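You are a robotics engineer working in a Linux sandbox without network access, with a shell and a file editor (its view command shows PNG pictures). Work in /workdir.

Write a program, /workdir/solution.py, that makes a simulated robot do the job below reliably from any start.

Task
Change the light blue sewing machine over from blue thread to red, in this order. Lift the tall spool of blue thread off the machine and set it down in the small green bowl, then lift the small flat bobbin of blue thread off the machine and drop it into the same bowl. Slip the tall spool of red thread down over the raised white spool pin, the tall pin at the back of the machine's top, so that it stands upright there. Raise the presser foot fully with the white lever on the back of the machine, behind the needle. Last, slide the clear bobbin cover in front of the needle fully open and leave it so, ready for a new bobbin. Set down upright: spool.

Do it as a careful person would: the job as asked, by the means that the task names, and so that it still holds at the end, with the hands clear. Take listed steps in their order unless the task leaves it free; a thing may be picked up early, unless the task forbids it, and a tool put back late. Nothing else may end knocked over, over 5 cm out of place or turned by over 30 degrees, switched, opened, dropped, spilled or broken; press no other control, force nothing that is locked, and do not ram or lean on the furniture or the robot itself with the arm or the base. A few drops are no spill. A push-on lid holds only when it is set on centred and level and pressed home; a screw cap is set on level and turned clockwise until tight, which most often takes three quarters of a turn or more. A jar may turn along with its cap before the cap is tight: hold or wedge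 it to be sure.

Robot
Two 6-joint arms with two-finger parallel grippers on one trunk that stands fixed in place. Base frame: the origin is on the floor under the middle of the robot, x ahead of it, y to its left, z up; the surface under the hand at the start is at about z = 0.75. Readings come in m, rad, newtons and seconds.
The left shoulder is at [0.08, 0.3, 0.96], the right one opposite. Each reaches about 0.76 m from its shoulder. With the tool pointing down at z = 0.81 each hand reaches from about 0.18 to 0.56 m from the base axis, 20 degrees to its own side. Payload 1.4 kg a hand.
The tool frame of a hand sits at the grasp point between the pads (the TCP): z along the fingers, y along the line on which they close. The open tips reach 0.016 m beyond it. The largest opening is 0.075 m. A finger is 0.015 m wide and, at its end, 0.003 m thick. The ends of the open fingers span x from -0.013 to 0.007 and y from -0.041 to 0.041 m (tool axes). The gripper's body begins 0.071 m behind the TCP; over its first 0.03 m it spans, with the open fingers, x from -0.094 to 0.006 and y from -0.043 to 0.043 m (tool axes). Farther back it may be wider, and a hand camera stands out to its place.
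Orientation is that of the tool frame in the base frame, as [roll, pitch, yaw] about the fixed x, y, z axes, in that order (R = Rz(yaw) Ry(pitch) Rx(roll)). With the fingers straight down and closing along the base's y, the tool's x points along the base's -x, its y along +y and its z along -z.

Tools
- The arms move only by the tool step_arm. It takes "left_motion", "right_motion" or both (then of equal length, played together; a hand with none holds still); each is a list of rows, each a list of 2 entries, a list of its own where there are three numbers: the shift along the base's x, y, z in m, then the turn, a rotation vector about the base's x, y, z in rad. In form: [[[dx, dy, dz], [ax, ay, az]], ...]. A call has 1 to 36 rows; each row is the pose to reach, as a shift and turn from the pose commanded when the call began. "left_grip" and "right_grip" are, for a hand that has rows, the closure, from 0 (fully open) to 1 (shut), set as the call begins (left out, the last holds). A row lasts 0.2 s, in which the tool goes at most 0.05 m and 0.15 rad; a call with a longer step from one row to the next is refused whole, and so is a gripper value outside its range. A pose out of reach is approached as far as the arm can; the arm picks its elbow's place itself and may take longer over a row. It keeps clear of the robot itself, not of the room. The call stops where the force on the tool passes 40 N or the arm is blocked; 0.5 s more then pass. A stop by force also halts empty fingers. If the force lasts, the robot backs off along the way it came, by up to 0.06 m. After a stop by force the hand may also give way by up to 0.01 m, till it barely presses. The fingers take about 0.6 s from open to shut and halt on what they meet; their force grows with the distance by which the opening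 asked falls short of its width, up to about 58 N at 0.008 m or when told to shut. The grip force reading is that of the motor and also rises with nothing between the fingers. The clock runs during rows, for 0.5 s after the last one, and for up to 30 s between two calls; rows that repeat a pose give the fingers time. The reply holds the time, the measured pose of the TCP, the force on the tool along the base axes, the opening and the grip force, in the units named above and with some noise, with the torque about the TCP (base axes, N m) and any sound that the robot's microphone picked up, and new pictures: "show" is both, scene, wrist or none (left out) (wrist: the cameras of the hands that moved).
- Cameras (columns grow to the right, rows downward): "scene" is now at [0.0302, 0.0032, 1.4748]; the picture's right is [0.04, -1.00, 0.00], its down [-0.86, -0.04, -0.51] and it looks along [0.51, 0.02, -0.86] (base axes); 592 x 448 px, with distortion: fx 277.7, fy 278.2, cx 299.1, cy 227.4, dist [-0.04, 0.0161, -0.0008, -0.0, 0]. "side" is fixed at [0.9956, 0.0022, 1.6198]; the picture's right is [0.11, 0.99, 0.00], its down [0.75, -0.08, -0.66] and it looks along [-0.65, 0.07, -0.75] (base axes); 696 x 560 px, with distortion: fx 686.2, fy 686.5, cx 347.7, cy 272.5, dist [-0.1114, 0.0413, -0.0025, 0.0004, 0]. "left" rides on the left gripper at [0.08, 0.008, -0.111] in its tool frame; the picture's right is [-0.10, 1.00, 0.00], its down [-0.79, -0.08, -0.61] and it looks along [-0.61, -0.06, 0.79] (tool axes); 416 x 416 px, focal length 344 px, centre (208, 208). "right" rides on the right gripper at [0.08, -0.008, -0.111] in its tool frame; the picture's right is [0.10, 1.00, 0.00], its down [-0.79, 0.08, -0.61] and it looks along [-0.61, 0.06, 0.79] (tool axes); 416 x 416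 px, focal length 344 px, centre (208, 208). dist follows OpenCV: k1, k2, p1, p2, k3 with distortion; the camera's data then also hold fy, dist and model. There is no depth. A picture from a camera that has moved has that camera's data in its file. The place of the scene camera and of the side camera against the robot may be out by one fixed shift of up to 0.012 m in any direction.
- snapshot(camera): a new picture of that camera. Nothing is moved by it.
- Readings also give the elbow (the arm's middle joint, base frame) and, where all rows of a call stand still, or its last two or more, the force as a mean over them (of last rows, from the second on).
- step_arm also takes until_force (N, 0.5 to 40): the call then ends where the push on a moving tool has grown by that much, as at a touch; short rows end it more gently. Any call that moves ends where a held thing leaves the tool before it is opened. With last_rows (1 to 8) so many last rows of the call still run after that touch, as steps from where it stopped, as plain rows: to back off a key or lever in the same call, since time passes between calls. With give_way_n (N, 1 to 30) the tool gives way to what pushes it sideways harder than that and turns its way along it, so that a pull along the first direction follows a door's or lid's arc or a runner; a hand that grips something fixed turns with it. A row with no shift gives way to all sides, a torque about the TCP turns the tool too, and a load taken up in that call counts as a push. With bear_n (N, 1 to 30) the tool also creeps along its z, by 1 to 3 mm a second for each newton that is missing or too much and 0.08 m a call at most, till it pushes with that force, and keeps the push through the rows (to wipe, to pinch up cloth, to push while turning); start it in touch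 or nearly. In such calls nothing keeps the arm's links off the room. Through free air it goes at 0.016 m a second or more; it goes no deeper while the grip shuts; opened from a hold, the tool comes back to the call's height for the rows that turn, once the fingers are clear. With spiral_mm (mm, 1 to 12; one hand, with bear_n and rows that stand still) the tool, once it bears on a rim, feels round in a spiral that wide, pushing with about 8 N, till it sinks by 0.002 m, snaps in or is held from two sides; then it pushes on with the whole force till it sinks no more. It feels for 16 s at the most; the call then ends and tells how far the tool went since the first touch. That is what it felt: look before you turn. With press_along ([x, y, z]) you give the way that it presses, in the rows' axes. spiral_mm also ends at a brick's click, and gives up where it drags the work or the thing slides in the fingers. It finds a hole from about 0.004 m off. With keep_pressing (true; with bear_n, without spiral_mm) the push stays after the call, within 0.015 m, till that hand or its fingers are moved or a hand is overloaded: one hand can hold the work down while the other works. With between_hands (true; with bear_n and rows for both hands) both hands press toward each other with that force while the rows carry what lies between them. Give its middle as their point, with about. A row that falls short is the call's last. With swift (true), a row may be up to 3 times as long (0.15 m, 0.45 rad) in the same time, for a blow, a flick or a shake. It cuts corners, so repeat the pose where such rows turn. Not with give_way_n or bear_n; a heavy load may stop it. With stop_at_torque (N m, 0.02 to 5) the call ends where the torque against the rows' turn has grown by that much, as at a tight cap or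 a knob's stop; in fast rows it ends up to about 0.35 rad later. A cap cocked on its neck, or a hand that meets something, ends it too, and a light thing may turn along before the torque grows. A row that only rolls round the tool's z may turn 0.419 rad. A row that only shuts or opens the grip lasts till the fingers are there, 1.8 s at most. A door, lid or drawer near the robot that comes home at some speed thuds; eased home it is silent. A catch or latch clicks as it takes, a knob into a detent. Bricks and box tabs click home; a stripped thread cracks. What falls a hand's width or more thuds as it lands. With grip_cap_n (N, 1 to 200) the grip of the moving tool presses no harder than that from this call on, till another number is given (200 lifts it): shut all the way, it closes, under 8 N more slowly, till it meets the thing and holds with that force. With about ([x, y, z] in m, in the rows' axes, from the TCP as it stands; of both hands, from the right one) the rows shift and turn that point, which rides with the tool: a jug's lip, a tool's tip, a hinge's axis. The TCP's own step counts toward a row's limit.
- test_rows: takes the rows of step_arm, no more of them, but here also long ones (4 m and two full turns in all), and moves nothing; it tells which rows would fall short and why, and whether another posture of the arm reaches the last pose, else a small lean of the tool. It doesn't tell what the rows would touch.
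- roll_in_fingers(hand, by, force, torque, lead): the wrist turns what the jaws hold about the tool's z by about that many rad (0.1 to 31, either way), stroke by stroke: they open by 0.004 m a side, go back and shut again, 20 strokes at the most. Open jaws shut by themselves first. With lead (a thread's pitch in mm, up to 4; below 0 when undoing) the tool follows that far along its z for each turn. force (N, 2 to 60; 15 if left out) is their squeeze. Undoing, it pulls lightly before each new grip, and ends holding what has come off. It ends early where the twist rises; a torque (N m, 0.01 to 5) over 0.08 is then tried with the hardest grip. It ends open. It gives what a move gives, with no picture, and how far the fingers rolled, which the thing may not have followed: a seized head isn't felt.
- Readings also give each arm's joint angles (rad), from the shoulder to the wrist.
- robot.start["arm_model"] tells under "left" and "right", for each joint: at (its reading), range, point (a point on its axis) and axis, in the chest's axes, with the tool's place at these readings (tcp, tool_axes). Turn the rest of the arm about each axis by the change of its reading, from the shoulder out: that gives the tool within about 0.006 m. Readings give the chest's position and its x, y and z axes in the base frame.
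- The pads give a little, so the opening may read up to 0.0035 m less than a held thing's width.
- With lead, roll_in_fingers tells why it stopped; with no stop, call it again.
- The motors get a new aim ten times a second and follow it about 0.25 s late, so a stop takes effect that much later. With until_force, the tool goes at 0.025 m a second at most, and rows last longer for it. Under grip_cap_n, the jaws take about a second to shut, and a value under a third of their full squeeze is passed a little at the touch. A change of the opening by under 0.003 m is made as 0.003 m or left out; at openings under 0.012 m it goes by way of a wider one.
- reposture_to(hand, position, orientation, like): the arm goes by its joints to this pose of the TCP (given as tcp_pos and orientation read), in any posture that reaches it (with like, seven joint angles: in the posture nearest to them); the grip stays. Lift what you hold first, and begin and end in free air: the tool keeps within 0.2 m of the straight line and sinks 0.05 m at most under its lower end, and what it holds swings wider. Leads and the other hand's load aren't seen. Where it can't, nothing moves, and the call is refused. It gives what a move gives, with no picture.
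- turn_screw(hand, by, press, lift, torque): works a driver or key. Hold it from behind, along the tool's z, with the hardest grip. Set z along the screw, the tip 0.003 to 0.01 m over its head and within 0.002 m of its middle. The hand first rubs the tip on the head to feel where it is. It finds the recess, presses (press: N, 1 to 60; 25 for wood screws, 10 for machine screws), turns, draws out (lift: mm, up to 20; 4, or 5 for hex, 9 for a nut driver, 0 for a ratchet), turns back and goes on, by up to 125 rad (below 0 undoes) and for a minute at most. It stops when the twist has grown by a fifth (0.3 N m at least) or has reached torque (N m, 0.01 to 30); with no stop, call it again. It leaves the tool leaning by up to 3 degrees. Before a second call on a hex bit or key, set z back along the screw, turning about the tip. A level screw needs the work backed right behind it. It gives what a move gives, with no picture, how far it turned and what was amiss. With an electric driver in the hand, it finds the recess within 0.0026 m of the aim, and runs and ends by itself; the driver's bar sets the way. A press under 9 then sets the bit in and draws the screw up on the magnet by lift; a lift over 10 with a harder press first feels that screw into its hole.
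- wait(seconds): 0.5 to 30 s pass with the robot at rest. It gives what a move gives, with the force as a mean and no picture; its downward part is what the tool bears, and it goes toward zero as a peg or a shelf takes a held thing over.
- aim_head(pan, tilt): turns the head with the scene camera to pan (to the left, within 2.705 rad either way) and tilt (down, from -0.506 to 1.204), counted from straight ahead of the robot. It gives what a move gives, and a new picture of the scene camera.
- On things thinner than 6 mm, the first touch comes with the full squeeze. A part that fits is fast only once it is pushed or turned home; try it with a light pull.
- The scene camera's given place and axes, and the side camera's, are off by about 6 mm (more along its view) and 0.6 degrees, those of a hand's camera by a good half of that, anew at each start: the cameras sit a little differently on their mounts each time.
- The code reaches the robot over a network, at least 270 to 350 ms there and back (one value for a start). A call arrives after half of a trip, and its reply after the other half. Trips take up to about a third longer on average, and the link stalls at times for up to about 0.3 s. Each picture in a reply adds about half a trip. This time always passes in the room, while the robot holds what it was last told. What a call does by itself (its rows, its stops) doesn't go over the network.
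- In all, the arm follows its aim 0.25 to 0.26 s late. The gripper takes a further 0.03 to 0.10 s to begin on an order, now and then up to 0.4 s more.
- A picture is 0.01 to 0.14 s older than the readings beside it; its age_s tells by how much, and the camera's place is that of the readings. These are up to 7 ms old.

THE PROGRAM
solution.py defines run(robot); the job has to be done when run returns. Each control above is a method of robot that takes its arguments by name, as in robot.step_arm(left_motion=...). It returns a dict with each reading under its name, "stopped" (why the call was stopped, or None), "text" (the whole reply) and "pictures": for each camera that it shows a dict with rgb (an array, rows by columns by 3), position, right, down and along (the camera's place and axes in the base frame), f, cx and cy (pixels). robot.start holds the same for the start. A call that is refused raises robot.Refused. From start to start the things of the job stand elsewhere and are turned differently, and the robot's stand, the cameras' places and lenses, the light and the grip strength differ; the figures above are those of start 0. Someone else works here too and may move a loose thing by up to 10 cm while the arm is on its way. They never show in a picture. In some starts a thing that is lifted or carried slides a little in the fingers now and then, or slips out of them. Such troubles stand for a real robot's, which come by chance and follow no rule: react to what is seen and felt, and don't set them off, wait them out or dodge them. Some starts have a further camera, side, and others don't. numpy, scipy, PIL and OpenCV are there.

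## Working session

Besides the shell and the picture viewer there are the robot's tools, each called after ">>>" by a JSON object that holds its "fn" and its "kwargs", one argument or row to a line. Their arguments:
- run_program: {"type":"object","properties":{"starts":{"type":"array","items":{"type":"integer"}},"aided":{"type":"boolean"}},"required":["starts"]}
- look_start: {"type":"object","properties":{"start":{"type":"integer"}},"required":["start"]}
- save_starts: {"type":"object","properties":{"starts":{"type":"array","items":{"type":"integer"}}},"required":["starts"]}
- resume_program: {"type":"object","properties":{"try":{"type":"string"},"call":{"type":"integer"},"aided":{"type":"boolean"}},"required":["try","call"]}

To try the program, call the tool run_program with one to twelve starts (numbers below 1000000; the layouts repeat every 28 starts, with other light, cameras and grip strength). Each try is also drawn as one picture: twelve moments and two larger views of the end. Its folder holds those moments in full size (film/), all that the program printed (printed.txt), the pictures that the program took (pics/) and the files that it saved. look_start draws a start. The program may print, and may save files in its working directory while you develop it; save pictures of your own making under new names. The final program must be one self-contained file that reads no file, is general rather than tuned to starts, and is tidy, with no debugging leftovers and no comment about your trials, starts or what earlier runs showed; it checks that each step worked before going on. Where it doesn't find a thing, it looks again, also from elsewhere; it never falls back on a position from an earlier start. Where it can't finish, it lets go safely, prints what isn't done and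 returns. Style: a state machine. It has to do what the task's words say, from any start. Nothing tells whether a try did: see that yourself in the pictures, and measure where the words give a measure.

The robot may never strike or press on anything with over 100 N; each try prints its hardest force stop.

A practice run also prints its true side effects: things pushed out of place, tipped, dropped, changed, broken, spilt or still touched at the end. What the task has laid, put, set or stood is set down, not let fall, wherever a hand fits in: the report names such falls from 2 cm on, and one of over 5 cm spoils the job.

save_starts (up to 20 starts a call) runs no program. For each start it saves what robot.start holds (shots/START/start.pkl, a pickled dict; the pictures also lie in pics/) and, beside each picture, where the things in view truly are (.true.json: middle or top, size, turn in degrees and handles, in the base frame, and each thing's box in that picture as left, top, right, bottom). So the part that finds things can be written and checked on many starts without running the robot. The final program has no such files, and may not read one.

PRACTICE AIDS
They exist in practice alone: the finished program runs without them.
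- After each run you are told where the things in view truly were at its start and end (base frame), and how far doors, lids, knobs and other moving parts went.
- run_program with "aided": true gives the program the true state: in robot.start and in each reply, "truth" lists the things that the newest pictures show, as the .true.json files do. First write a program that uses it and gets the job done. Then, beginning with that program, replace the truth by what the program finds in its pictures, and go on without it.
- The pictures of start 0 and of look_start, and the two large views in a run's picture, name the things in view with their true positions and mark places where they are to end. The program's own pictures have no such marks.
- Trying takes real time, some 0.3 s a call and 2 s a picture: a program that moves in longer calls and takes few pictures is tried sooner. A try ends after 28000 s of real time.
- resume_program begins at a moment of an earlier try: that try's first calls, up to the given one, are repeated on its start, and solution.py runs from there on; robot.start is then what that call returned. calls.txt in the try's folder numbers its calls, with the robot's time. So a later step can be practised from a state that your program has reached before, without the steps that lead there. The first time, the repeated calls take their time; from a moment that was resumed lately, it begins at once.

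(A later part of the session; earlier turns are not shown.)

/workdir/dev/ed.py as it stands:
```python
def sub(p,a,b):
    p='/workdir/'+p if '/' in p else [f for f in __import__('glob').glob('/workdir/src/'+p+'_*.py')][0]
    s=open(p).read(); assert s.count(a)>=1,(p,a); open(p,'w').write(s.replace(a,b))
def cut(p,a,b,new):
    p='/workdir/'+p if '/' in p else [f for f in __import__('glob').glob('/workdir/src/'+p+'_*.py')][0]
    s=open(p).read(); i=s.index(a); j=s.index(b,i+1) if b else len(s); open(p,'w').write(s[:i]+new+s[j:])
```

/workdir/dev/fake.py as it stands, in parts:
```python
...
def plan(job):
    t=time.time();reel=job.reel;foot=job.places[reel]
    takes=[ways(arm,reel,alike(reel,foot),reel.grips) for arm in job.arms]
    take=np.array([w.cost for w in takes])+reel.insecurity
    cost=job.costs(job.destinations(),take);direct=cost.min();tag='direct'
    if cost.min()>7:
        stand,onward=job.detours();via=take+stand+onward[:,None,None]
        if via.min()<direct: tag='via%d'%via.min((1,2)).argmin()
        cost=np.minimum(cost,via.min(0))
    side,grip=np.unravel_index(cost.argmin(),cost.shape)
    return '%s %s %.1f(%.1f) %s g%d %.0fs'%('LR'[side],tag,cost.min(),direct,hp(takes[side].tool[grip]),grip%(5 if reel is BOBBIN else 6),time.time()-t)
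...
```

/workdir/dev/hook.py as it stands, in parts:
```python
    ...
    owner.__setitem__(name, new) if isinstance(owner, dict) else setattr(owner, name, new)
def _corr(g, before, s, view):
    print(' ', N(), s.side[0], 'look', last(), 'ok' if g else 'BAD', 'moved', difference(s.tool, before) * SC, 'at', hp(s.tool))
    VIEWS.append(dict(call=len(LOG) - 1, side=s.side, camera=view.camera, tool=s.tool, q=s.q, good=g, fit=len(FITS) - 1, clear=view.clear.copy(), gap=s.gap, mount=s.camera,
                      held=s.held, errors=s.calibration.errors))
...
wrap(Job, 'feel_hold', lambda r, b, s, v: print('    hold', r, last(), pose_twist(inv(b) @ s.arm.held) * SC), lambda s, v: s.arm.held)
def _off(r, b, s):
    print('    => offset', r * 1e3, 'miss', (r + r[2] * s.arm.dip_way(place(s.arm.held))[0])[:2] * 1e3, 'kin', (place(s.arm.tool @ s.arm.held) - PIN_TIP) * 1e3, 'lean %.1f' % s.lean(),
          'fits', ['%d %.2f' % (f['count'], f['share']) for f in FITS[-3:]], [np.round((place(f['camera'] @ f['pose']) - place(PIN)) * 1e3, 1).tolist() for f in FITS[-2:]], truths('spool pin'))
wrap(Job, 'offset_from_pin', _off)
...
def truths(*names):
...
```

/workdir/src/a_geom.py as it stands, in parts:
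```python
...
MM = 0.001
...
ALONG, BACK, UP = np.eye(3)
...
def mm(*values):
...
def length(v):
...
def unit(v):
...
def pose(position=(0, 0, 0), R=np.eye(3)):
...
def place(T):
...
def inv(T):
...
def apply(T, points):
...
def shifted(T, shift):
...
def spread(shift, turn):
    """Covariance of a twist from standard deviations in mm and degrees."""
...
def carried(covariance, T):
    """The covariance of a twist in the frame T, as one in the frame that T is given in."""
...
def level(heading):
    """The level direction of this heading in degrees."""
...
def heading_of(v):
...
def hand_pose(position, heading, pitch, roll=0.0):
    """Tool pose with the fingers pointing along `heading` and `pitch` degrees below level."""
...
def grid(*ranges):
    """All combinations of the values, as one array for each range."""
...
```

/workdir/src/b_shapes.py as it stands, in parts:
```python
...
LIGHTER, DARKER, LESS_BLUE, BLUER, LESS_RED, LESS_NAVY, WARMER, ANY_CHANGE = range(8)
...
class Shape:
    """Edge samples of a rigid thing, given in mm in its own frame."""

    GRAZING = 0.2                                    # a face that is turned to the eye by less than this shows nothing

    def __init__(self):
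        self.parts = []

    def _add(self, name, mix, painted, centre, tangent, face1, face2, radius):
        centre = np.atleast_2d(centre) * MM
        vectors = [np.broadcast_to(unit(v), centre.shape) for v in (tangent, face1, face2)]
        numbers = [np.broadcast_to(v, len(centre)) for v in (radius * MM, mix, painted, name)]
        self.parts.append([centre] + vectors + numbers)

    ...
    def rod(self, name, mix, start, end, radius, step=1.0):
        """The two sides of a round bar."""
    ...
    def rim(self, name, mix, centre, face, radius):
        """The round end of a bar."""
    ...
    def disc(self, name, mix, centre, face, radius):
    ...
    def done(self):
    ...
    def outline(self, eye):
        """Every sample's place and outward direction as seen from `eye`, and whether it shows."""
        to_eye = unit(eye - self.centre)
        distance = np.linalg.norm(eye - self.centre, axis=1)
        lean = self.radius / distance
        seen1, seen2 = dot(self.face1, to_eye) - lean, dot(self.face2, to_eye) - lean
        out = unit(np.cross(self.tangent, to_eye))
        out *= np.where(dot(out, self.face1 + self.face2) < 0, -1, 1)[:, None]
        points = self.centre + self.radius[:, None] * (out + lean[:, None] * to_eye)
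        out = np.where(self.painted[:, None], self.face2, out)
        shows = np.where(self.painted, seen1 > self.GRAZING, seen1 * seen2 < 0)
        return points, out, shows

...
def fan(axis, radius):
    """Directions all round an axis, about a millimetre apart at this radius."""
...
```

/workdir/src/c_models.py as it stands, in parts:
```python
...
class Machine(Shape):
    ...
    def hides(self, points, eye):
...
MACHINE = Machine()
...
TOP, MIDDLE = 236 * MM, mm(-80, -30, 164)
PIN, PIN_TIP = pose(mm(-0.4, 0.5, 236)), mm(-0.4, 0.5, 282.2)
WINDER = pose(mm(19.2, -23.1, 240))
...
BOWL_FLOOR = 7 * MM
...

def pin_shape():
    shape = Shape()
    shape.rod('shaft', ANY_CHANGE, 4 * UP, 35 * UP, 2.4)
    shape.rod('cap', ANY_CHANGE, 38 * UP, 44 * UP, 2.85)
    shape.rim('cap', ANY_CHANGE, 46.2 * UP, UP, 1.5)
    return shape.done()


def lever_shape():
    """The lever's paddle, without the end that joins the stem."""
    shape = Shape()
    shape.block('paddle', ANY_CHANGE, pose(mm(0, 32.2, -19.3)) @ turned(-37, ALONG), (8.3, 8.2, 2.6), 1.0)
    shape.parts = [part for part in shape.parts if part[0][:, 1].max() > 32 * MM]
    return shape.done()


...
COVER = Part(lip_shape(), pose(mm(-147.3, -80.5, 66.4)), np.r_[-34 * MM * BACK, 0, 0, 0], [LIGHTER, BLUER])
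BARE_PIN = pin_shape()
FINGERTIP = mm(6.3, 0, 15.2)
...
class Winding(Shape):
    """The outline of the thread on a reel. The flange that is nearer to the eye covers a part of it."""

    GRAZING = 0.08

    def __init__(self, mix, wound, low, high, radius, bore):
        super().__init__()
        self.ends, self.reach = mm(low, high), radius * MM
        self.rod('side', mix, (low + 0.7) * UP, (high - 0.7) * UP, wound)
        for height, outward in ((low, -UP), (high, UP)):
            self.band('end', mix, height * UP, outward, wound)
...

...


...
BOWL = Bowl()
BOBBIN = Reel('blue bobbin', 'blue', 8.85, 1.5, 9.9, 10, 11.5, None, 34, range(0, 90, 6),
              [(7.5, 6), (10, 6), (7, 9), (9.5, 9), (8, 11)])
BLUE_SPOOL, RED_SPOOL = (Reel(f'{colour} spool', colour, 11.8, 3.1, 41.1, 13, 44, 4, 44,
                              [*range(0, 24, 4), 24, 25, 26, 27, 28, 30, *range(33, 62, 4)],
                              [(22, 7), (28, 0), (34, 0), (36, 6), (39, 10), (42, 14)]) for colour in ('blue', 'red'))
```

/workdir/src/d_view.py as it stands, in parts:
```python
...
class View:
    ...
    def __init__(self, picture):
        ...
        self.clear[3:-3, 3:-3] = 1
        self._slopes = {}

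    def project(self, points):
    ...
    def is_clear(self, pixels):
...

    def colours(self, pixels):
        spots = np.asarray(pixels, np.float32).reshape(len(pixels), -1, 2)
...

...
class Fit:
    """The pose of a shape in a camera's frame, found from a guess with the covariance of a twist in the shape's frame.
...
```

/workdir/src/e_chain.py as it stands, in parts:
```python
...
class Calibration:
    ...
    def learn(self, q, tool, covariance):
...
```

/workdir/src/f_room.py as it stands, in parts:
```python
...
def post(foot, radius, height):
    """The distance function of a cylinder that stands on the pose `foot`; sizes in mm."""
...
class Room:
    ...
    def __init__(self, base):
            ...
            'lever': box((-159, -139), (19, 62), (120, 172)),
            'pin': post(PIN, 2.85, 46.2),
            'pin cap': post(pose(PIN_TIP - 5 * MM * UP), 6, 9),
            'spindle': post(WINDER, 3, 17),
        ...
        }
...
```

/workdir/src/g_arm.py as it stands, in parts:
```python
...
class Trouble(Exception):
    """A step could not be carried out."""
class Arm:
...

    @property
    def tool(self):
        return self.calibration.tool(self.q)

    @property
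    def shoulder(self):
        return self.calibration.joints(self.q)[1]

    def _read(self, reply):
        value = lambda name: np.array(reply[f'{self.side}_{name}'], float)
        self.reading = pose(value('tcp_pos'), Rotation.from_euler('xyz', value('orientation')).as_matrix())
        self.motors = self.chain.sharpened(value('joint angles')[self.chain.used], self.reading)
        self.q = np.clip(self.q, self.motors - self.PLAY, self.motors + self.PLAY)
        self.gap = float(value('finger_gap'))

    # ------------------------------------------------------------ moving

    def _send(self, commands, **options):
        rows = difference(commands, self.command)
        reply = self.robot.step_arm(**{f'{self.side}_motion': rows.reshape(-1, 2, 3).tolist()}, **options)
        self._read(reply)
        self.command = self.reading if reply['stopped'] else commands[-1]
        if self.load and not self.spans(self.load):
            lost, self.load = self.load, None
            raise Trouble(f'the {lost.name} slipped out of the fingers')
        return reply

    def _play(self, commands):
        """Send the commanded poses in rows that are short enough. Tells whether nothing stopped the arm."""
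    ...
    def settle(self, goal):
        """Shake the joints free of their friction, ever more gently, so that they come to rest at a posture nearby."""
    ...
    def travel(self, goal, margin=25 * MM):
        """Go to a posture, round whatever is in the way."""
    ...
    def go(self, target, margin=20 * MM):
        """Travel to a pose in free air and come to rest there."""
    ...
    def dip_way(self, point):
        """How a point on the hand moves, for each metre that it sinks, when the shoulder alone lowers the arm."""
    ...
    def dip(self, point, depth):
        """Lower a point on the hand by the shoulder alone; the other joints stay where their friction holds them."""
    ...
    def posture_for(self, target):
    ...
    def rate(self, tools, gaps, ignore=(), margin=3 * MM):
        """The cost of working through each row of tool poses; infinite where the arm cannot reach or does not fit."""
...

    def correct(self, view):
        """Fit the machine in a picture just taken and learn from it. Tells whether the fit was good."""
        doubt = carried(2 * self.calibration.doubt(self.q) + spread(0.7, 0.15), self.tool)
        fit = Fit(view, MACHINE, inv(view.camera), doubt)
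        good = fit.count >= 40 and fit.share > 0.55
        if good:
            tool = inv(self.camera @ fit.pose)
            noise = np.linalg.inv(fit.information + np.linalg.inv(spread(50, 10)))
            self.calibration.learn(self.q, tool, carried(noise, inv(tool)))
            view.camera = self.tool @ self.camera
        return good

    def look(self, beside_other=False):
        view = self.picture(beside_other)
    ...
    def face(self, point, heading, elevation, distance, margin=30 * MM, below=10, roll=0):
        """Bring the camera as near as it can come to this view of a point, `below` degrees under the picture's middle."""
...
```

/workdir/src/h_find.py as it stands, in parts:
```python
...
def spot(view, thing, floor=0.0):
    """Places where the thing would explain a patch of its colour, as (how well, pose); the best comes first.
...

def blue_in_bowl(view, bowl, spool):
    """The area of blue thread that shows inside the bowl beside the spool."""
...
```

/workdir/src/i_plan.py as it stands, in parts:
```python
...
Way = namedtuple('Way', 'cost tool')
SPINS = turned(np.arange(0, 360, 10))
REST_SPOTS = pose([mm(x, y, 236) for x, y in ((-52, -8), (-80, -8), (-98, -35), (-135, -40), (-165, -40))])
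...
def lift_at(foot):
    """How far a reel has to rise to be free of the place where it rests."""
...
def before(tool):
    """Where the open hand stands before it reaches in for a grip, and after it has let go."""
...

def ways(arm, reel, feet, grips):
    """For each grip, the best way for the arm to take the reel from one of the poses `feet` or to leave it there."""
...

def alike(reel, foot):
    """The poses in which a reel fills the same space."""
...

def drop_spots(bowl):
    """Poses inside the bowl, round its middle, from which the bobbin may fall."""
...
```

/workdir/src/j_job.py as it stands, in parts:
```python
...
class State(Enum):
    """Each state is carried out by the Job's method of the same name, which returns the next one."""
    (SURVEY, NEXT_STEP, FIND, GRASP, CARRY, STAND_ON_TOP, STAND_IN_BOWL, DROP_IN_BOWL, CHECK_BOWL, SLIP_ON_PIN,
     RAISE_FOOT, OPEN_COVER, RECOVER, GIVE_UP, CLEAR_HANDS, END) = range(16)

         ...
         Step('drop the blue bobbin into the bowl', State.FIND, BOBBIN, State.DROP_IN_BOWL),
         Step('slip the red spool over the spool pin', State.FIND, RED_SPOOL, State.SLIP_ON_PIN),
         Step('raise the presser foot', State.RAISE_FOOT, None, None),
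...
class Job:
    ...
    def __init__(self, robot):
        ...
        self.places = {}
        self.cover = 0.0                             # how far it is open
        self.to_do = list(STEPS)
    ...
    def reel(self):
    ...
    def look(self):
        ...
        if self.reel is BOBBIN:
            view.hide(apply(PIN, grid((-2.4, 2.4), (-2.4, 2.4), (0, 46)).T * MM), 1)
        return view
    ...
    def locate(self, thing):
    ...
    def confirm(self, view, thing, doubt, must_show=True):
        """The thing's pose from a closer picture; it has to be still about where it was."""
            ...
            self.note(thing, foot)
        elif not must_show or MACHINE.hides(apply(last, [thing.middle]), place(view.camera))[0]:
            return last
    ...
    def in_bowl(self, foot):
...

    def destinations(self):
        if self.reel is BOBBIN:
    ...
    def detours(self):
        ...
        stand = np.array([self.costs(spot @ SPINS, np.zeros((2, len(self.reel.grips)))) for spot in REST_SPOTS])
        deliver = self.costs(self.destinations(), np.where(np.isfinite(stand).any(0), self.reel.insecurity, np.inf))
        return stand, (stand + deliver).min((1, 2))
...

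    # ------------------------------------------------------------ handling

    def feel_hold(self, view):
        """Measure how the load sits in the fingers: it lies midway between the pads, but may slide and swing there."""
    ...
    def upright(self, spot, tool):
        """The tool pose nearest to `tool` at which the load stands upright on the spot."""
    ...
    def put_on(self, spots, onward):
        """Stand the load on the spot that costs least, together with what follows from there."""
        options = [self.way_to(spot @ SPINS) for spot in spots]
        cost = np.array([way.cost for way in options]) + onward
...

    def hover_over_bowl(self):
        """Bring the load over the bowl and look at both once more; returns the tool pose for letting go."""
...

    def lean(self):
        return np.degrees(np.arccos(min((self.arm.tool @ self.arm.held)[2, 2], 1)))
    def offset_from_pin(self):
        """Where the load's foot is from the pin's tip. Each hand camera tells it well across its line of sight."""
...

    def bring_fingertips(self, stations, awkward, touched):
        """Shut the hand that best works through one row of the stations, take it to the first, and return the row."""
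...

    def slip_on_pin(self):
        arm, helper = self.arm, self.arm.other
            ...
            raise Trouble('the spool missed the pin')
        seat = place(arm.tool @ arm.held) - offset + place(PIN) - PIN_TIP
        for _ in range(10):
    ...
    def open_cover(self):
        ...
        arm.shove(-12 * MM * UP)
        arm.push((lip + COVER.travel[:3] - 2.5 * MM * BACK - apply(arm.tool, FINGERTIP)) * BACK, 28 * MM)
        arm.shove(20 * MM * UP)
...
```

View /tmp/m.png

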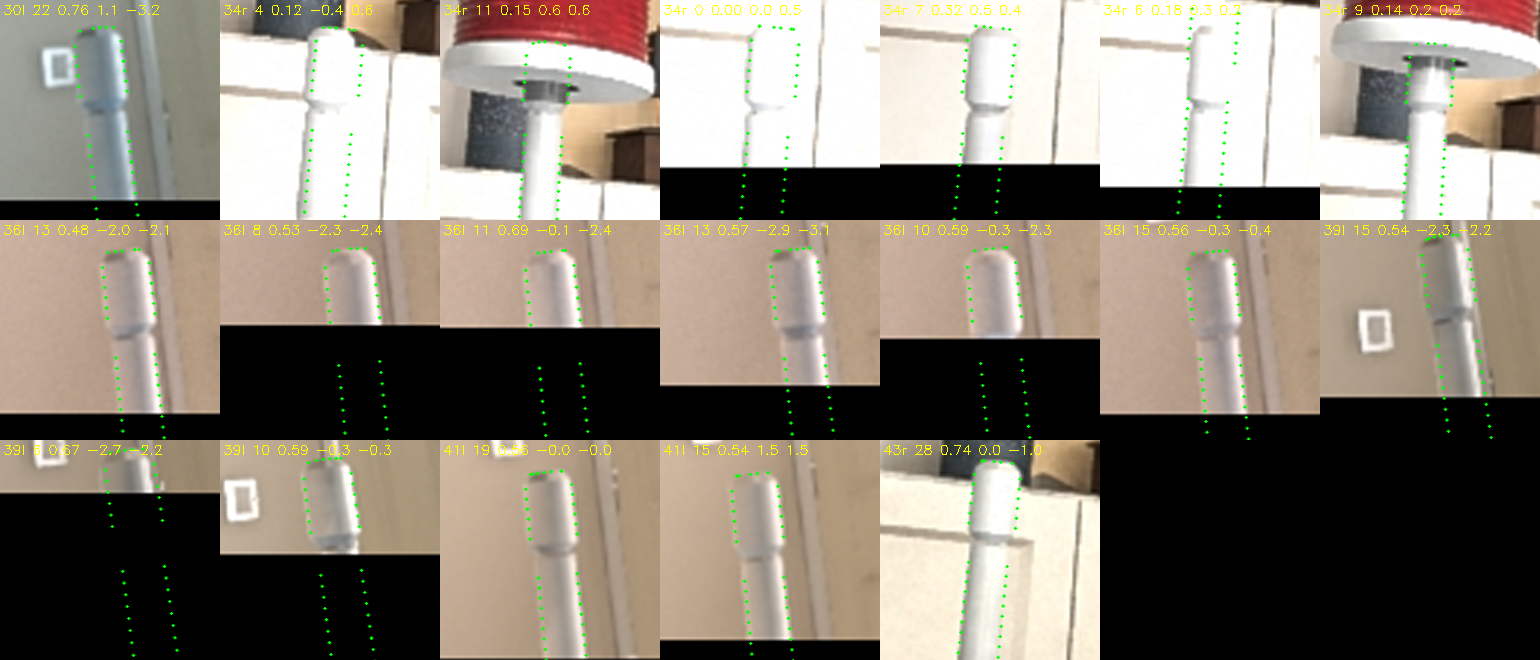

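```bash
cd /workdir/dev && cat > /tmp/t.py <<'E'
from ed import *
sub('c',"PIN, PIN_TIP = pose(mm(-0.4, 0.5, 236)), mm(-0.4, 0.5, 282.2)","PIN, PIN_TIP = pose(mm(-0.7, 0.1, 236)), mm(-0.7, 0.1, 280.2)")
cut('c',"def pin_shape():","def lever_shape",'''def pin_shape(mix):
    shape = Shape()
    shape.rod('shaft', mix, 4 * UP, 34 * UP, 2.2)
    shape.rod('cap', mix, 37 * UP, 43.3 * UP, 2.7)
    shape.rim('cap', ANY_CHANGE, 44.3 * UP, UP, 2.0)
    shape.disc('seat', LIGHTER, 0.3 * UP, UP, 5.9)
    return shape.done()


''')
sub('c',"BARE_PIN = pin_shape()","BLUISH_PIN, PLAIN_PIN = pin_shape(LESS_BLUE), pin_shape(ANY_CHANGE)")
sub('b',"    GRAZING = 0.2                                    # a face","    GRAZING = 0.2                                    # a face")
sub('f',"'pin': post(PIN, 2.85, 46.2),","'pin': post(PIN, 2.85, 45),")
sub('f',"post(pose(PIN_TIP - 5 * MM * UP), 6, 9)","post(pose(PIN_TIP - 4 * MM * UP), 6, 9)")
sub('h',"def blue_in_bowl(",'''def pin_tip(view, doubt):
    """Where the picture shows the spool pin's tip. The pin mirrors the machine's blue, unless it is lit too brightly."""
    def fit(shape, aside, doubt):
        return Fit(view, shape, inv(view.camera) @ shifted(PIN, aside), spread([doubt, doubt, 1.2], [0.2, 0.2, 0.01]))
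    best = fit(BLUISH_PIN, 0, doubt)
    if best.share < 0.45:
        across = doubt * MM * unit(np.cross(UP, place(PIN) - place(view.camera)))
        best = max((fit(PLAIN_PIN, share * across, 0.3) for share in np.linspace(-1.3, 1.3, 9)), key=lambda fit: fit.merit)
    return apply(view.camera @ best.pose if best.share > 0.42 else PIN, PIN_TIP - place(PIN))


def blue_in_bowl(''')
sub('d',"""    def colours(self, pixels):""",'''    def shows(self, point):
        """Whether a point lies in the clear part of the picture, with the machine not in front of it."""
        return self.is_clear(self.project(apply(inv(self.camera), point))) and not MACHINE.hides(point[None], place(self.camera))[0]

    def colours(self, pixels):''')
sub('d',"        self._slopes = {}\n","        self.anchored = False                        # whether the machine in it has confirmed the camera's pose\n        self._slopes = {}\n")
cut('g',"    def correct(self, view):","    def look(self, beside",'''    def correct(self, view):
        """Fit the machine in a picture just taken and, if the fit is good, learn from it."""
        doubt = carried(2 * self.calibration.doubt(self.q) + spread(0.7, 0.15), self.tool)
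        fit = Fit(view, MACHINE, inv(view.camera), doubt)
        if fit.count >= 40 and fit.share > 0.55:
            tool = inv(self.camera @ fit.pose)
            noise = np.linalg.inv(fit.information + np.linalg.inv(spread(50, 10)))
            self.calibration.learn(self.q, tool, carried(noise, inv(tool)))
            view.camera, view.anchored = self.tool @ self.camera, True

''')
sub('dev/hook.py',"def _corr(g, before, s, view):\n","def _corr(g, before, s, view):\n    g = view.anchored\n")
cut('i',"def ways(","def alike",'''def rate_stops(arm, reel, tools, lift, margin):
    """The cost of coming to each tool pose, or leaving it, both with the reel and with the open hand."""
    stations = np.stack([before(tools), tools, shifted(tools, lift)], -3)
    return arm.rate(stations, [reel.opening, 2 * reel.radius], [reel.name], margin)


def ways(arm, reel, feet, grips):
    """For each grip, the best way for the arm to take the reel from one of the poses `feet` or to leave it there."""
    tools = feet @ grips[:, None]
    cost = rate_stops(arm, reel, tools, lift_at(feet[0]), (1.2 if reel is BOBBIN else 2.5) * MM)
    return Way(cost.min(1), tools[np.arange(len(grips)), cost.argmin(1)])


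def drop_ways(arm, floor, grips):
    """The best way to let the bobbin fall in the bowl, beside its middle. It may be tilted, so any grip will do."""
    heading, pitch, swing, height = grid(range(0, 360, 30), (20, 35, 50, 62), (0, 70, -70), (24, 38, 54))
    spots = place(floor) - 35 * MM * level(heading + swing) + np.outer(height * MM, UP)
    tools = hand_pose(spots, heading, pitch) @ pose(mm(0, 0, -8))
    cost = rate_stops(arm, BOBBIN, tools, lift_at(floor), 3 * MM) + (height - 24) / 15 + ((pitch - 55) / 20) ** 2
    best = np.full(len(grips), cost.argmin())
    return Way(cost[best], tools[best])


''')
cut('i',"def drop_spots",None,"")
s=open('/workdir/src/i_plan.py').read();open('/workdir/src/i_plan.py','w').write(s.rstrip('\n')+'\n\n\n')
cut('j',"    def destinations(self):","    # ------------------------------------------------------------ handling",'''    @property
    def destination(self):
        return PIN if self.reel is RED_SPOOL else shifted(self.places[BOWL], BOWL_FLOOR * UP)

    def ways_to(self, spot, arm, grips):
        if self.reel is BOBBIN and self.in_bowl(spot):
            return drop_ways(arm, spot, grips)
        return ways(arm, self.reel, spot @ SPINS, grips)

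    def way_to(self, spot):
        """The best way to bring the load, as it is held, to a spot."""
        cost, tool = self.ways_to(spot, self.arm, inv(self.arm.held)[None])
        return Way(cost[0], tool[0])

    def costs(self, spot, so_far):
        """Adds to a table of costs, by arm and grip, what it takes to leave the reel on a spot."""
        total = so_far.copy()
        for arm, cost in zip(self.arms, total):
            cost[np.isfinite(cost)] += self.ways_to(spot, arm, self.reel.grips[np.isfinite(cost)]).cost
        return total

    def detours(self):
        """For each rest spot, each arm and each grip: the cost of standing the reel there and delivering it afresh."""
        stand = np.array([self.costs(spot, np.zeros((2, len(self.reel.grips)))) for spot in REST_SPOTS])
        deliver = self.costs(self.destination, np.where(np.isfinite(stand).any(0), self.reel.insecurity, np.inf))
        return stand, (stand + deliver).min((1, 2))

''')
sub('j',"self.way_to(spot @ SPINS) for","self.way_to(spot) for")
sub('j',"self.destinations()","self.destination")
cut('j',"    def hover_over_bowl(self):","    def lean(self):",'''    def way_into_bowl(self):
        cost, tool = self.way_to(self.destination)
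        if np.isinf(cost):
            raise Trouble('the hand does not fit into the bowl')
        return tool

    def hover_over_bowl(self):
        """Bring the load over the bowl and look at both once more; returns the tool pose for letting go."""
        self.arm.go(shifted(self.way_into_bowl(), 60 * MM * UP))
        view = self.look()
        self.feel_hold(view)
        if any(map(view.shows, apply(self.places[BOWL], BOWL.radius * fan(UP, 0) + BOWL.middle))):
            self.confirm(view, BOWL, 2.5)
        return self.way_into_bowl()

''')
E
python < /tmp/t.py; grep -n "destinations\|BARE_PIN" ../src/*.py
```

```text
../src/j_job.py:246:            pin = Fit(view, BARE_PIN, inv(view.camera) @ PIN, spread(1.0, [0.3, 0.3, 0.01]))
```

```bash
cd /workdir/dev && cat > /tmp/t.py <<'E'
from ed import *
sub('j',"""        if any(map(view.shows, apply(self.places[BOWL], BOWL.radius * fan(UP, 0) + BOWL.middle))):
            self.confirm(view, BOWL, 2.5)
""","""        if view.shows(apply(self.places[BOWL], BOWL.height * UP)):
            self.confirm(view, BOWL, 2.5)
        else:
            self.locate(BOWL)
            self.arm.go(shifted(self.way_into_bowl(), 60 * MM * UP))
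""")
sub('j',"elif not must_show or MACHINE.hides(apply(last, [thing.middle]), place(view.camera))[0]:","elif not must_show or not view.shows(apply(last, 2 * thing.middle)):")
sub('j',"""            pin = Fit(view, BARE_PIN, inv(view.camera) @ PIN, spread(1.0, [0.3, 0.3, 0.01]))
            tip = apply(view.camera @ pin.pose if pin.share > 0.5 else PIN, PIN_TIP - place(PIN))
""","""            tip = pin_tip(view, 0.3 if view is other and view.anchored else 2.0)
""")
cut('j',"    def slip_on_pin(self):","        seat = place(arm.tool",'''    def aim_at_pin(self):
        arm, helper = self.arm, self.arm.other
        seated = self.way_to(PIN).tool
        arm.go(self.upright(pose(PIN_TIP + self.HOVER * UP), seated), 15 * MM)
        heading = heading_of(seated[:3, 2]) + (85 if helper.side == 'right' else -85)
        helper.face(PIN_TIP, heading, 8, 210 * MM, 20 * MM)
        way = arm.dip_way(place(arm.held))[0]
        aim = self.upright(pose(PIN_TIP - self.HOVER * way), seated)
        for attempt in range(18):
            arm.settle(arm.posture_for(aim))
            height, miss = self.miss_of_pin()
            allowed = (0.55 + 0.03 * attempt) * MM
            if length(miss) < allowed + 0.15 * MM and self.lean() < 2.5:
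                arm.dip(place(arm.held), height - 6 * MM)
                self.clearance, miss = self.miss_of_pin()
                if length(miss) < allowed + 0.15 * MM:
                    return State.SLIP_ON_PIN
            better = -max(0.9 / (attempt + 1), 0.35) * miss + 0.3 * (height - self.HOVER) * way
            aim = self.upright(shifted(aim @ arm.held, better), aim)
        raise Trouble('the spool does not come to rest over the pin')

    def slip_on_pin(self):
        arm = self.arm
        arm.dip(place(arm.held), self.clearance + 3 * MM)
        offset = self.offset_from_pin()
        if length(offset[:2]) > 2 * MM:
            raise Trouble('the spool missed the pin')
''')
sub('j',"    def bring_fingertips(",'''    def miss_of_pin(self):
        """The load's height over the pin's tip, and by how much it would miss the tip if the shoulder lowered it."""
        offset = self.offset_from_pin()
        return offset[2], offset + offset[2] * self.arm.dip_way(place(self.arm.held))[0]

    def bring_fingertips(''')
sub('j',"""CHECK_BOWL, SLIP_ON_PIN,
     RAISE_FOOT, OPEN_COVER, RECOVER, GIVE_UP, CLEAR_HANDS, END) = range(16)""","""CHECK_BOWL, AIM_AT_PIN,
     SLIP_ON_PIN, RAISE_FOOT, OPEN_COVER, RECOVER, GIVE_UP, CLEAR_HANDS, END) = range(17)""")
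sub('j',"RED_SPOOL, State.SLIP_ON_PIN)","RED_SPOOL, State.AIM_AT_PIN)")
sub('j',"        self.cover = 0.0  ","        self.clearance = self.HOVER                  # the spool's height over the pin, as last seen\n        self.cover = 0.0  ")
sub('j',"""            allowed = (0.55 + 0.03 * attempt) * MM
            if length(miss) < allowed + 0.15 * MM and""","""            allowed = (0.7 + 0.025 * attempt) * MM
            if length(miss) < allowed and""")
sub('j',"if length(miss) < allowed + 0.15 * MM:","if length(miss) < allowed:")
sub('j',"grid((-2.4, 2.4), (-2.4, 2.4), (0, 46))","grid((-2.4, 2.4), (-2.4, 2.4), (0, 44))")
sub('j',"(lip + COVER.travel[:3] - 2.5 * MM * BACK - apply","(lip + COVER.travel[:3] - 3.5 * MM * BACK - apply")
sub('dev/hook.py',"""[np.round((place(f['camera'] @ f['pose']) - place(PIN)) * 1e3, 1).tolist() for f in FITS[-2:]], truths('spool pin'))""","""TIPS[-2:], truths('spool pin'))""")
sub('dev/hook.py',"def _off(r, b, s):","TIPS = []\nwrap(globals(), 'pin_tip', lambda r, *a: TIPS.append(np.round((r - PIN_TIP) * 1e3, 1).tolist()))\ndef _off(r, b, s):")
sub('dev/fake.py',"job.destinations()","job.destination")
E
python < /tmp/t.py; grep -n "cover\|opening" ../runs/027_start34/out.txt | tail; grep -A14 "OPEN_COVER" ../runs/027_start34/out.txt | cut -c1-170; cat ../build.sh
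```

```text
168:    opening 1.0 [('presser foot lever', 55.0), ('bobbin cover', 0.0)]
178:    opening 0.9833333333333334 [('presser foot lever', 54.9), ('bobbin cover', 0.0326)]
179:Done: slide the bobbin cover open.
== OPEN_COVER #177 t=1043
  #179 gap 0.0
  #182 r look 246 0.74 ok moved [ 0.8  0.1  0.6 -0.7 -0.1  0.1] at [-148.3 -107.4   98. ] h80 p25
  #183 glide miss [-1.9  1.2  0.4  0.2  0.1  0.2] q3 1.76
  #184 glide miss [ 1.1  1.6  5.   0.4 -0.5  0.2] q3 1.77
  #189 glide miss [-0.8  0.8  0.1  0.2  0.5  0.2] q3 1.55
  #192 gap 75.1
  #193 r look 214 0.85 ok moved [ 0.3  0.9  0.1 -0.  -0.   0.1] at [-206.7 -172.8  127.3] h42 p51
    opening 0.9833333333333334 [('presser foot lever', 54.9), ('bobbin cover', 0.0326)]
Done: slide the bobbin cover open.
== CLEAR_HANDS #193 t=1091
#!/bin/bash
# build.sh [dev files...] : solution.py from src/ plus the given development files
cd /workdir; cat src/*.py "$@" > solution.py; python -c "import ast;ast.parse(open('solution.py').read())"; wc -l solution.py
```

```bash
cd /workdir/dev && cat > /tmp/t.py <<'E'
from ed import *
cut('b',"    GRAZING = 0.2","    def _add(",'''    def __init__(self, grazing=0.2):
        self.grazing = grazing                       # a face that is turned to the eye by less than this shows nothing
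        self.parts = []

''')
sub('b',"self.GRAZING","self.grazing")
sub('c',"""    GRAZING = 0.08

    def __init__(self, mix, wound, low, high, radius, bore):
        super().__init__()""","""    def __init__(self, mix, wound, low, high, radius, bore):
        super().__init__(grazing=0.08)""")
sub('c',"def pin_shape(mix):\n    shape = Shape()","def pin_shape(mix):\n    shape = Shape(grazing=0.08)")
E
python < /tmp/t.py; cd ..; ./build.sh dev/hook.py; cd dev; cat lib.py | head -20; timeout 500 python fake.py 20,27,0 -3 
```

```text
2008 solution.py
import sys,glob,pickle;sys.path.insert(0,'/workdir/dev')
for f in sorted(glob.glob('/workdir/src/*.py')):
    exec(compile(open(f).read(),f,'exec'))
from mont import mont
from data import pics
def draw(fit,s=2,flip=True,im=None):
    v=fit.view
    if im is None: im=cv2.resize(np.clip(v.rgb[...,::-1],0,255).astype(np.uint8),None,fx=s,fy=s,interpolation=cv2.INTER_CUBIC)
    if len(fit.seen):
        for p,ok in zip(fit.seen[1],fit.found):
            cv2.circle(im,tuple(np.rint(((p+.5)*s-.5)*4).astype(int)),3,(0,255,0) if ok else (0,0,255),-1,cv2.LINE_AA,2)
    return np.ascontiguousarray(im[::-1,::-1]) if flip else im
20 -3.0 L via4 3.8(inf) h-30 p-0 g2 28s | R direct 5.2(5.2) h40 p6 g2 1s | L direct inf(inf) h0 p-0 g0 20s
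27 -3.0 L via4 3.4(inf) h-30 p-0 g2 23s | R direct 5.6(5.6) h40 p6 g2 1s | L via4 12.2(inf) h-20 p24 g5 17s
0 -3.0 L direct 2.2(2.2) h-20 p33 g2 4s | R direct 5.0(5.0) h40 p12 g2 2s | L direct 2.0(2.0) h-10 p33 g2 2s
```

>>> {"fn": "run_program", "kwargs": {
  "starts": [48,55,28,75,79,60,62,69,70,73,58,67],
  "aided": true
}}

```text
start 48: the program ran to its end; ended at 1074 s after 372 calls; force stops 0; side effects: none; picture: runs/028_start48/film.png
truly, at the start (base frame, m): thread spool middle [0.7, -0.033, 1.008], turned 0.0 degrees; small bowl middle [0.337, -0.227, 0.773], turned 165.0 degrees; wound bobbin middle [0.72, -0.056, 0.996], turned 0.0 degrees; thread spool middle [0.741, 0.046, 0.772], turned 154.0 degrees; spool pin seat top [0.7, -0.033, 0.986], turned 0.0 degrees; presser foot lever middle [0.551, 0.009, 0.885], turned to -0.0 degrees (shut 0.0, open 55.0); bobbin cover middle [0.553, -0.091, 0.816], slid to 0.0 (shut 0.0, open 0.034); wound bobbin middle [0.585, -0.23, 0.756], turned 0.0 degrees; empty bobbin middle [0.595, -0.35, 0.756], turned 0.0 degrees; stitch dial middle [0.624, -0.12, 0.947], turned to 40.0 degrees (shut 0.0, open 280.0); presser foot middle [0.55, -0.038, 0.843], slid to -0.0 (shut 0.0, open 0.008); sewing machine middle [0.623, -0.063, 0.875], turned 0.0 degrees; dotted cotton patch middle [0.652, -0.486, 0.751], its own corners [[0.589, -0.574, 0.751], [0.717, -0.568, 0.751], [0.712, -0.401, 0.751], [0.585, -0.408, 0.752]], 100% lying open; reverse lever middle [0.705, -0.113, 0.851], slid to -0.0 (shut 0.0, open 0.012); thread spool middle [0.775, -0.34, 0.772], turned 0.0 degrees; winder spindle middle [0.72, -0.056, 0.995], turned to -0.0 degrees (shut 0.0, open 360.0)
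truly, at the end (base frame, m): thread spool middle [0.339, -0.229, 0.779], turned 40.0 degrees; small bowl middle [0.337, -0.227, 0.773], turned 165.0 degrees; wound bobbin middle [0.324, -0.247, 0.766], turned 14.0 degrees; thread spool middle [0.7, -0.033, 1.008], turned 115.0 degrees; spool pin seat top [0.7, -0.033, 0.986], turned 0.0 degrees; presser foot lever middle [0.551, 0.01, 0.913], turned to 54.9 degrees (shut 0.0, open 55.0); bobbin cover middle [0.553, -0.125, 0.816], slid to 0.034 (shut 0.0, open 0.034); tension dial middle [0.567, -0.105, 0.954], turned to 80.0 degrees (shut 0.0, open 160.0); stitch dial middle [0.624, -0.12, 0.947], turned to 40.0 degrees (shut 0.0, open 280.0); needle bar middle [0.552, -0.051, 0.873], slid to 0.0002 (shut 0.0, open 0.022); presser foot middle [0.55, -0.038, 0.851], slid to 0.0078 (shut 0.0, open 0.008); wound bobbin middle [0.585, -0.23, 0.756], turned 0.0 degrees; empty bobbin middle [0.595, -0.35, 0.756], turned 0.0 degrees
truly, parts that move: presser foot lever turns from 0 (shut) to 55 (open) degrees: -0 at the start, -0 to 55 on the way, 54.9 at the end; bobbin cover slides from 0 (shut) to 34 (open) mm: 0 at the start, 0 to 34 on the way, 34 at the end; stitch dial turns from 0 (shut) to 280 (open) degrees: 40 at the start, 40 to 40 on the way, 40 at the end; presser foot slides from 0 (shut) to 8 (open) mm: -0 at the start, -0 to 7.8 on the way, 7.8 at the end; reverse lever slides from 0 (shut) to 12 (open) mm: -0 at the start, -0 to -0 on the way, -0 at the end; winder spindle turns from 0 (shut) to 360 (open) degrees: -0 at the start, -6.3 to -0 on the way, -2.5 at the end; handwheel turns from 0 (shut) to 360 (open) degrees: -0 at the start, -0 to -0 on the way, 0 at the end; power switch slides from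 0 (shut) to 10 (open) mm: -0 at the start, -0 to -0 on the way, -0 at the end
FIND: the blue bobbin is nowhere to be seen
FIND: the blue bobbin is nowhere to be seen
FIND: the blue bobbin is nowhere to be seen
FIND: the blue bobbin is nowhere to be seen
FIND: the blue bobbin is nowhere to be seen

start 55: the program ran to its end; ended at 976 s after 389 calls; force stops 0; side effects: none; picture: runs/028_start55/film.png
truly, at the start (base frame, m): thread spool middle [0.7, 0.017, 1.008], turned 0.0 degrees; small bowl middle [0.363, -0.027, 0.773], turned 137.0 degrees; wound bobbin middle [0.72, -0.006, 0.996], turned 0.0 degrees; thread spool middle [0.753, 0.088, 0.772], turned -93.0 degrees; spool pin seat top [0.7, 0.017, 0.986], turned 0.0 degrees; presser foot lever middle [0.551, 0.059, 0.885], turned to -0.0 degrees (shut 0.0, open 55.0); empty bobbin middle [0.595, -0.3, 0.756], turned 0.0 degrees; wound bobbin middle [0.585, -0.18, 0.756], turned 0.0 degrees; dotted cotton patch middle [0.652, -0.436, 0.751], its own corners [[0.589, -0.524, 0.751], [0.717, -0.518, 0.751], [0.712, -0.351, 0.751], [0.585, -0.358, 0.752]], 100% lying open; presser foot middle [0.55, 0.012, 0.843], slid to -0.0 (shut 0.0, open 0.008); stitch dial middle [0.624, -0.07, 0.947], turned to 40.0 degrees (shut 0.0, open 280.0); sewing machine middle [0.623, -0.013, 0.875], turned 0.0 degrees; thread spool middle [0.775, -0.29, 0.772], turned 0.0 degrees; button middle [0.65, -0.61, 0.752], turned 160.0 degrees
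truly, at the end (base frame, m): thread spool middle [0.367, -0.027, 0.779], turned -28.0 degrees; small bowl middle [0.363, -0.027, 0.773], turned 137.0 degrees; wound bobbin middle [0.344, -0.03, 0.763], turned -40.0 degrees; thread spool middle [0.753, 0.088, 0.772], turned -93.0 degrees; spool pin seat top [0.7, 0.017, 0.986], turned 0.0 degrees; presser foot lever middle [0.551, 0.059, 0.885], turned to -0.0 degrees (shut 0.0, open 55.0); wound bobbin middle [0.585, -0.18, 0.756], turned 0.0 degrees; stitch dial middle [0.624, -0.07, 0.947], turned to 40.0 degrees (shut 0.0, open 280.0); empty bobbin middle [0.595, -0.3, 0.756], turned 0.0 degrees; reverse lever middle [0.705, -0.063, 0.851], slid to -0.0 (shut 0.0, open 0.012); sewing machine middle [0.623, -0.013, 0.875], turned 0.0 degrees; presser foot middle [0.55, 0.012, 0.843], slid to -0.0 (shut 0.0, open 0.008); accessory drawer middle [0.665, -0.035, 0.767], slid to 0.0 (shut 0.0, open 0.06); thread spool middle [0.775, -0.29, 0.772], turned 0.0 degrees; power switch middle [0.763, -0.041, 0.853], slid to -0.0 (shut 0.0, open 0.01); winder spindle middle [0.72, -0.006, 0.995], turned to 0.8 degrees (shut 0.0, open 360.0)
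truly, parts that move: presser foot lever turns from 0 (shut) to 55 (open) degrees: -0 at the start, -0 to -0 on the way, -0 at the end; presser foot slides from 0 (shut) to 8 (open) mm: -0 at the start, -0 to -0 on the way, -0 at the end; stitch dial turns from 0 (shut) to 280 (open) degrees: 40 at the start, 40 to 40 on the way, 40 at the end; bobbin cover slides from 0 (shut) to 34 (open) mm: 0 at the start, 0 to 0 on the way, 0 at the end; winder spindle turns from 0 (shut) to 360 (open) degrees: -0 at the start, -0 to 0.8 on the way, 0.8 at the end; handwheel turns from 0 (shut) to 360 (open) degrees: -0 at the start, -0 to -0 on the way, -0 at the end; power switch slides from 0 (shut) to 10 (open) mm: -0 at the start, -0 to -0 on the way, -0 at the end; tension dial turns from 0 (shut) to 160 (open) degrees: 80 at the start, 80 to 80 on the way, 80 at the end
FIND: the blue bobbin is nowhere to be seen
FIND: the blue bobbin is nowhere to be seen
FIND: the blue bobbin is nowhere to be seen
FIND: the blue bobbin is nowhere to be seen
FIND: the blue bobbin is nowhere to be seen
FIND: the blue bobbin is nowhere to be seen
FIND: the blue bobbin is nowhere to be seen
FIND: the blue bobbin is nowhere to be seen
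DEV STOP

start 28: the program ran to its end; ended at 450 s after 175 calls; force stops 0; side effects: none; picture: runs/028_start28/film.png
truly, at the start (base frame, m): thread spool middle [0.6, 0.117, 1.008], turned 0.0 degrees; small bowl middle [0.316, -0.1, 0.773], turned 160.0 degrees; wound bobbin middle [0.62, 0.094, 0.996], turned 0.0 degrees; thread spool middle [0.625, 0.23, 0.772], turned -126.0 degrees; spool pin seat top [0.6, 0.117, 0.986], turned 0.0 degrees; presser foot lever middle [0.451, 0.159, 0.885], turned to -0.0 degrees (shut 0.0, open 55.0); empty bobbin middle [0.495, -0.2, 0.756], turned 0.0 degrees; presser foot middle [0.45, 0.112, 0.843], slid to -0.0 (shut 0.0, open 0.008); dotted cotton patch middle [0.552, -0.336, 0.751], its own corners [[0.489, -0.424, 0.751], [0.617, -0.418, 0.751], [0.612, -0.251, 0.751], [0.485, -0.258, 0.752]], 100% lying open; sewing machine middle [0.523, 0.087, 0.875], turned 0.0 degrees; wound bobbin middle [0.485, -0.08, 0.756], turned 0.0 degrees; button middle [0.55, -0.51, 0.752], turned 160.0 degrees; stitch dial middle [0.524, 0.03, 0.947], turned to 40.0 degrees (shut 0.0, open 280.0); accessory drawer middle [0.565, 0.065, 0.767], slid to 0.0 (shut 0.0, open 0.06); thread spool middle [0.675, -0.19, 0.772], turned 0.0 degrees; winder spindle middle [0.62, 0.094, 0.995], turned to -0.0 degrees (shut 0.0, open 360.0)
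truly, at the end (base frame, m): thread spool middle [0.317, -0.106, 0.779], turned -69.0 degrees; small bowl middle [0.316, -0.1, 0.773], turned 160.0 degrees; wound bobbin middle [0.315, -0.129, 0.767], turned 44.0 degrees; thread spool middle [0.6, 0.117, 1.008], turned -116.0 degrees; spool pin seat top [0.6, 0.117, 0.986], turned 0.0 degrees; presser foot lever middle [0.451, 0.16, 0.913], turned to 54.9 degrees (shut 0.0, open 55.0); bobbin cover middle [0.453, 0.025, 0.816], slid to 0.034 (shut 0.0, open 0.034); needle bar middle [0.452, 0.099, 0.873], slid to 0.0004 (shut 0.0, open 0.022); presser foot middle [0.45, 0.112, 0.851], slid to 0.0078 (shut 0.0, open 0.008); sewing machine middle [0.523, 0.086, 0.875], turned 0.0 degrees; stitch dial middle [0.524, 0.03, 0.947], turned to 40.0 degrees (shut 0.0, open 280.0); empty bobbin middle [0.495, -0.2, 0.756], turned 0.0 degrees; winder spindle middle [0.62, 0.094, 0.995], turned to -2.1 degrees (shut 0.0, open 360.0); dotted cotton patch middle [0.552, -0.336, 0.751], its own corners [[0.489, -0.424, 0.751], [0.617, -0.418, 0.751], [0.612, -0.251, 0.751], [0.485, -0.258, 0.752]], 100% lying open; wound bobbin middle [0.485, -0.08, 0.756], turned 0.0 degrees
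truly, parts that move: presser foot lever turns from 0 (shut) to 55 (open) degrees: -0 at the start, -0 to 55 on the way, 54.9 at the end; presser foot slides from 0 (shut) to 8 (open) mm: -0 at the start, -0 to 7.8 on the way, 7.8 at the end; stitch dial turns from 0 (shut) to 280 (open) degrees: 40 at the start, 40 to 40 on the way, 40 at the end; accessory drawer slides from 0 (shut) to 60 (open) mm: 0 at the start, 0 to 0 on the way, 0 at the end; winder spindle turns from 0 (shut) to 360 (open) degrees: -0 at the start, -2.2 to -0 on the way, -2.1 at the end; bobbin cover slides from 0 (shut) to 34 (open) mm: 0 at the start, 0 to 34 on the way, 34 at the end; handwheel turns from 0 (shut) to 360 (open) degrees: -0 at the start, -0 to -0 on the way, -0 at the end; power switch slides from 0 (shut) to 10 (open) mm: -0 at the start, -0 to -0 on the way, -0 at the end

start 75: the program ran to its end; ended at 811 s after 287 calls; force stops 0; side effects: none; picture: runs/028_start75/film.png
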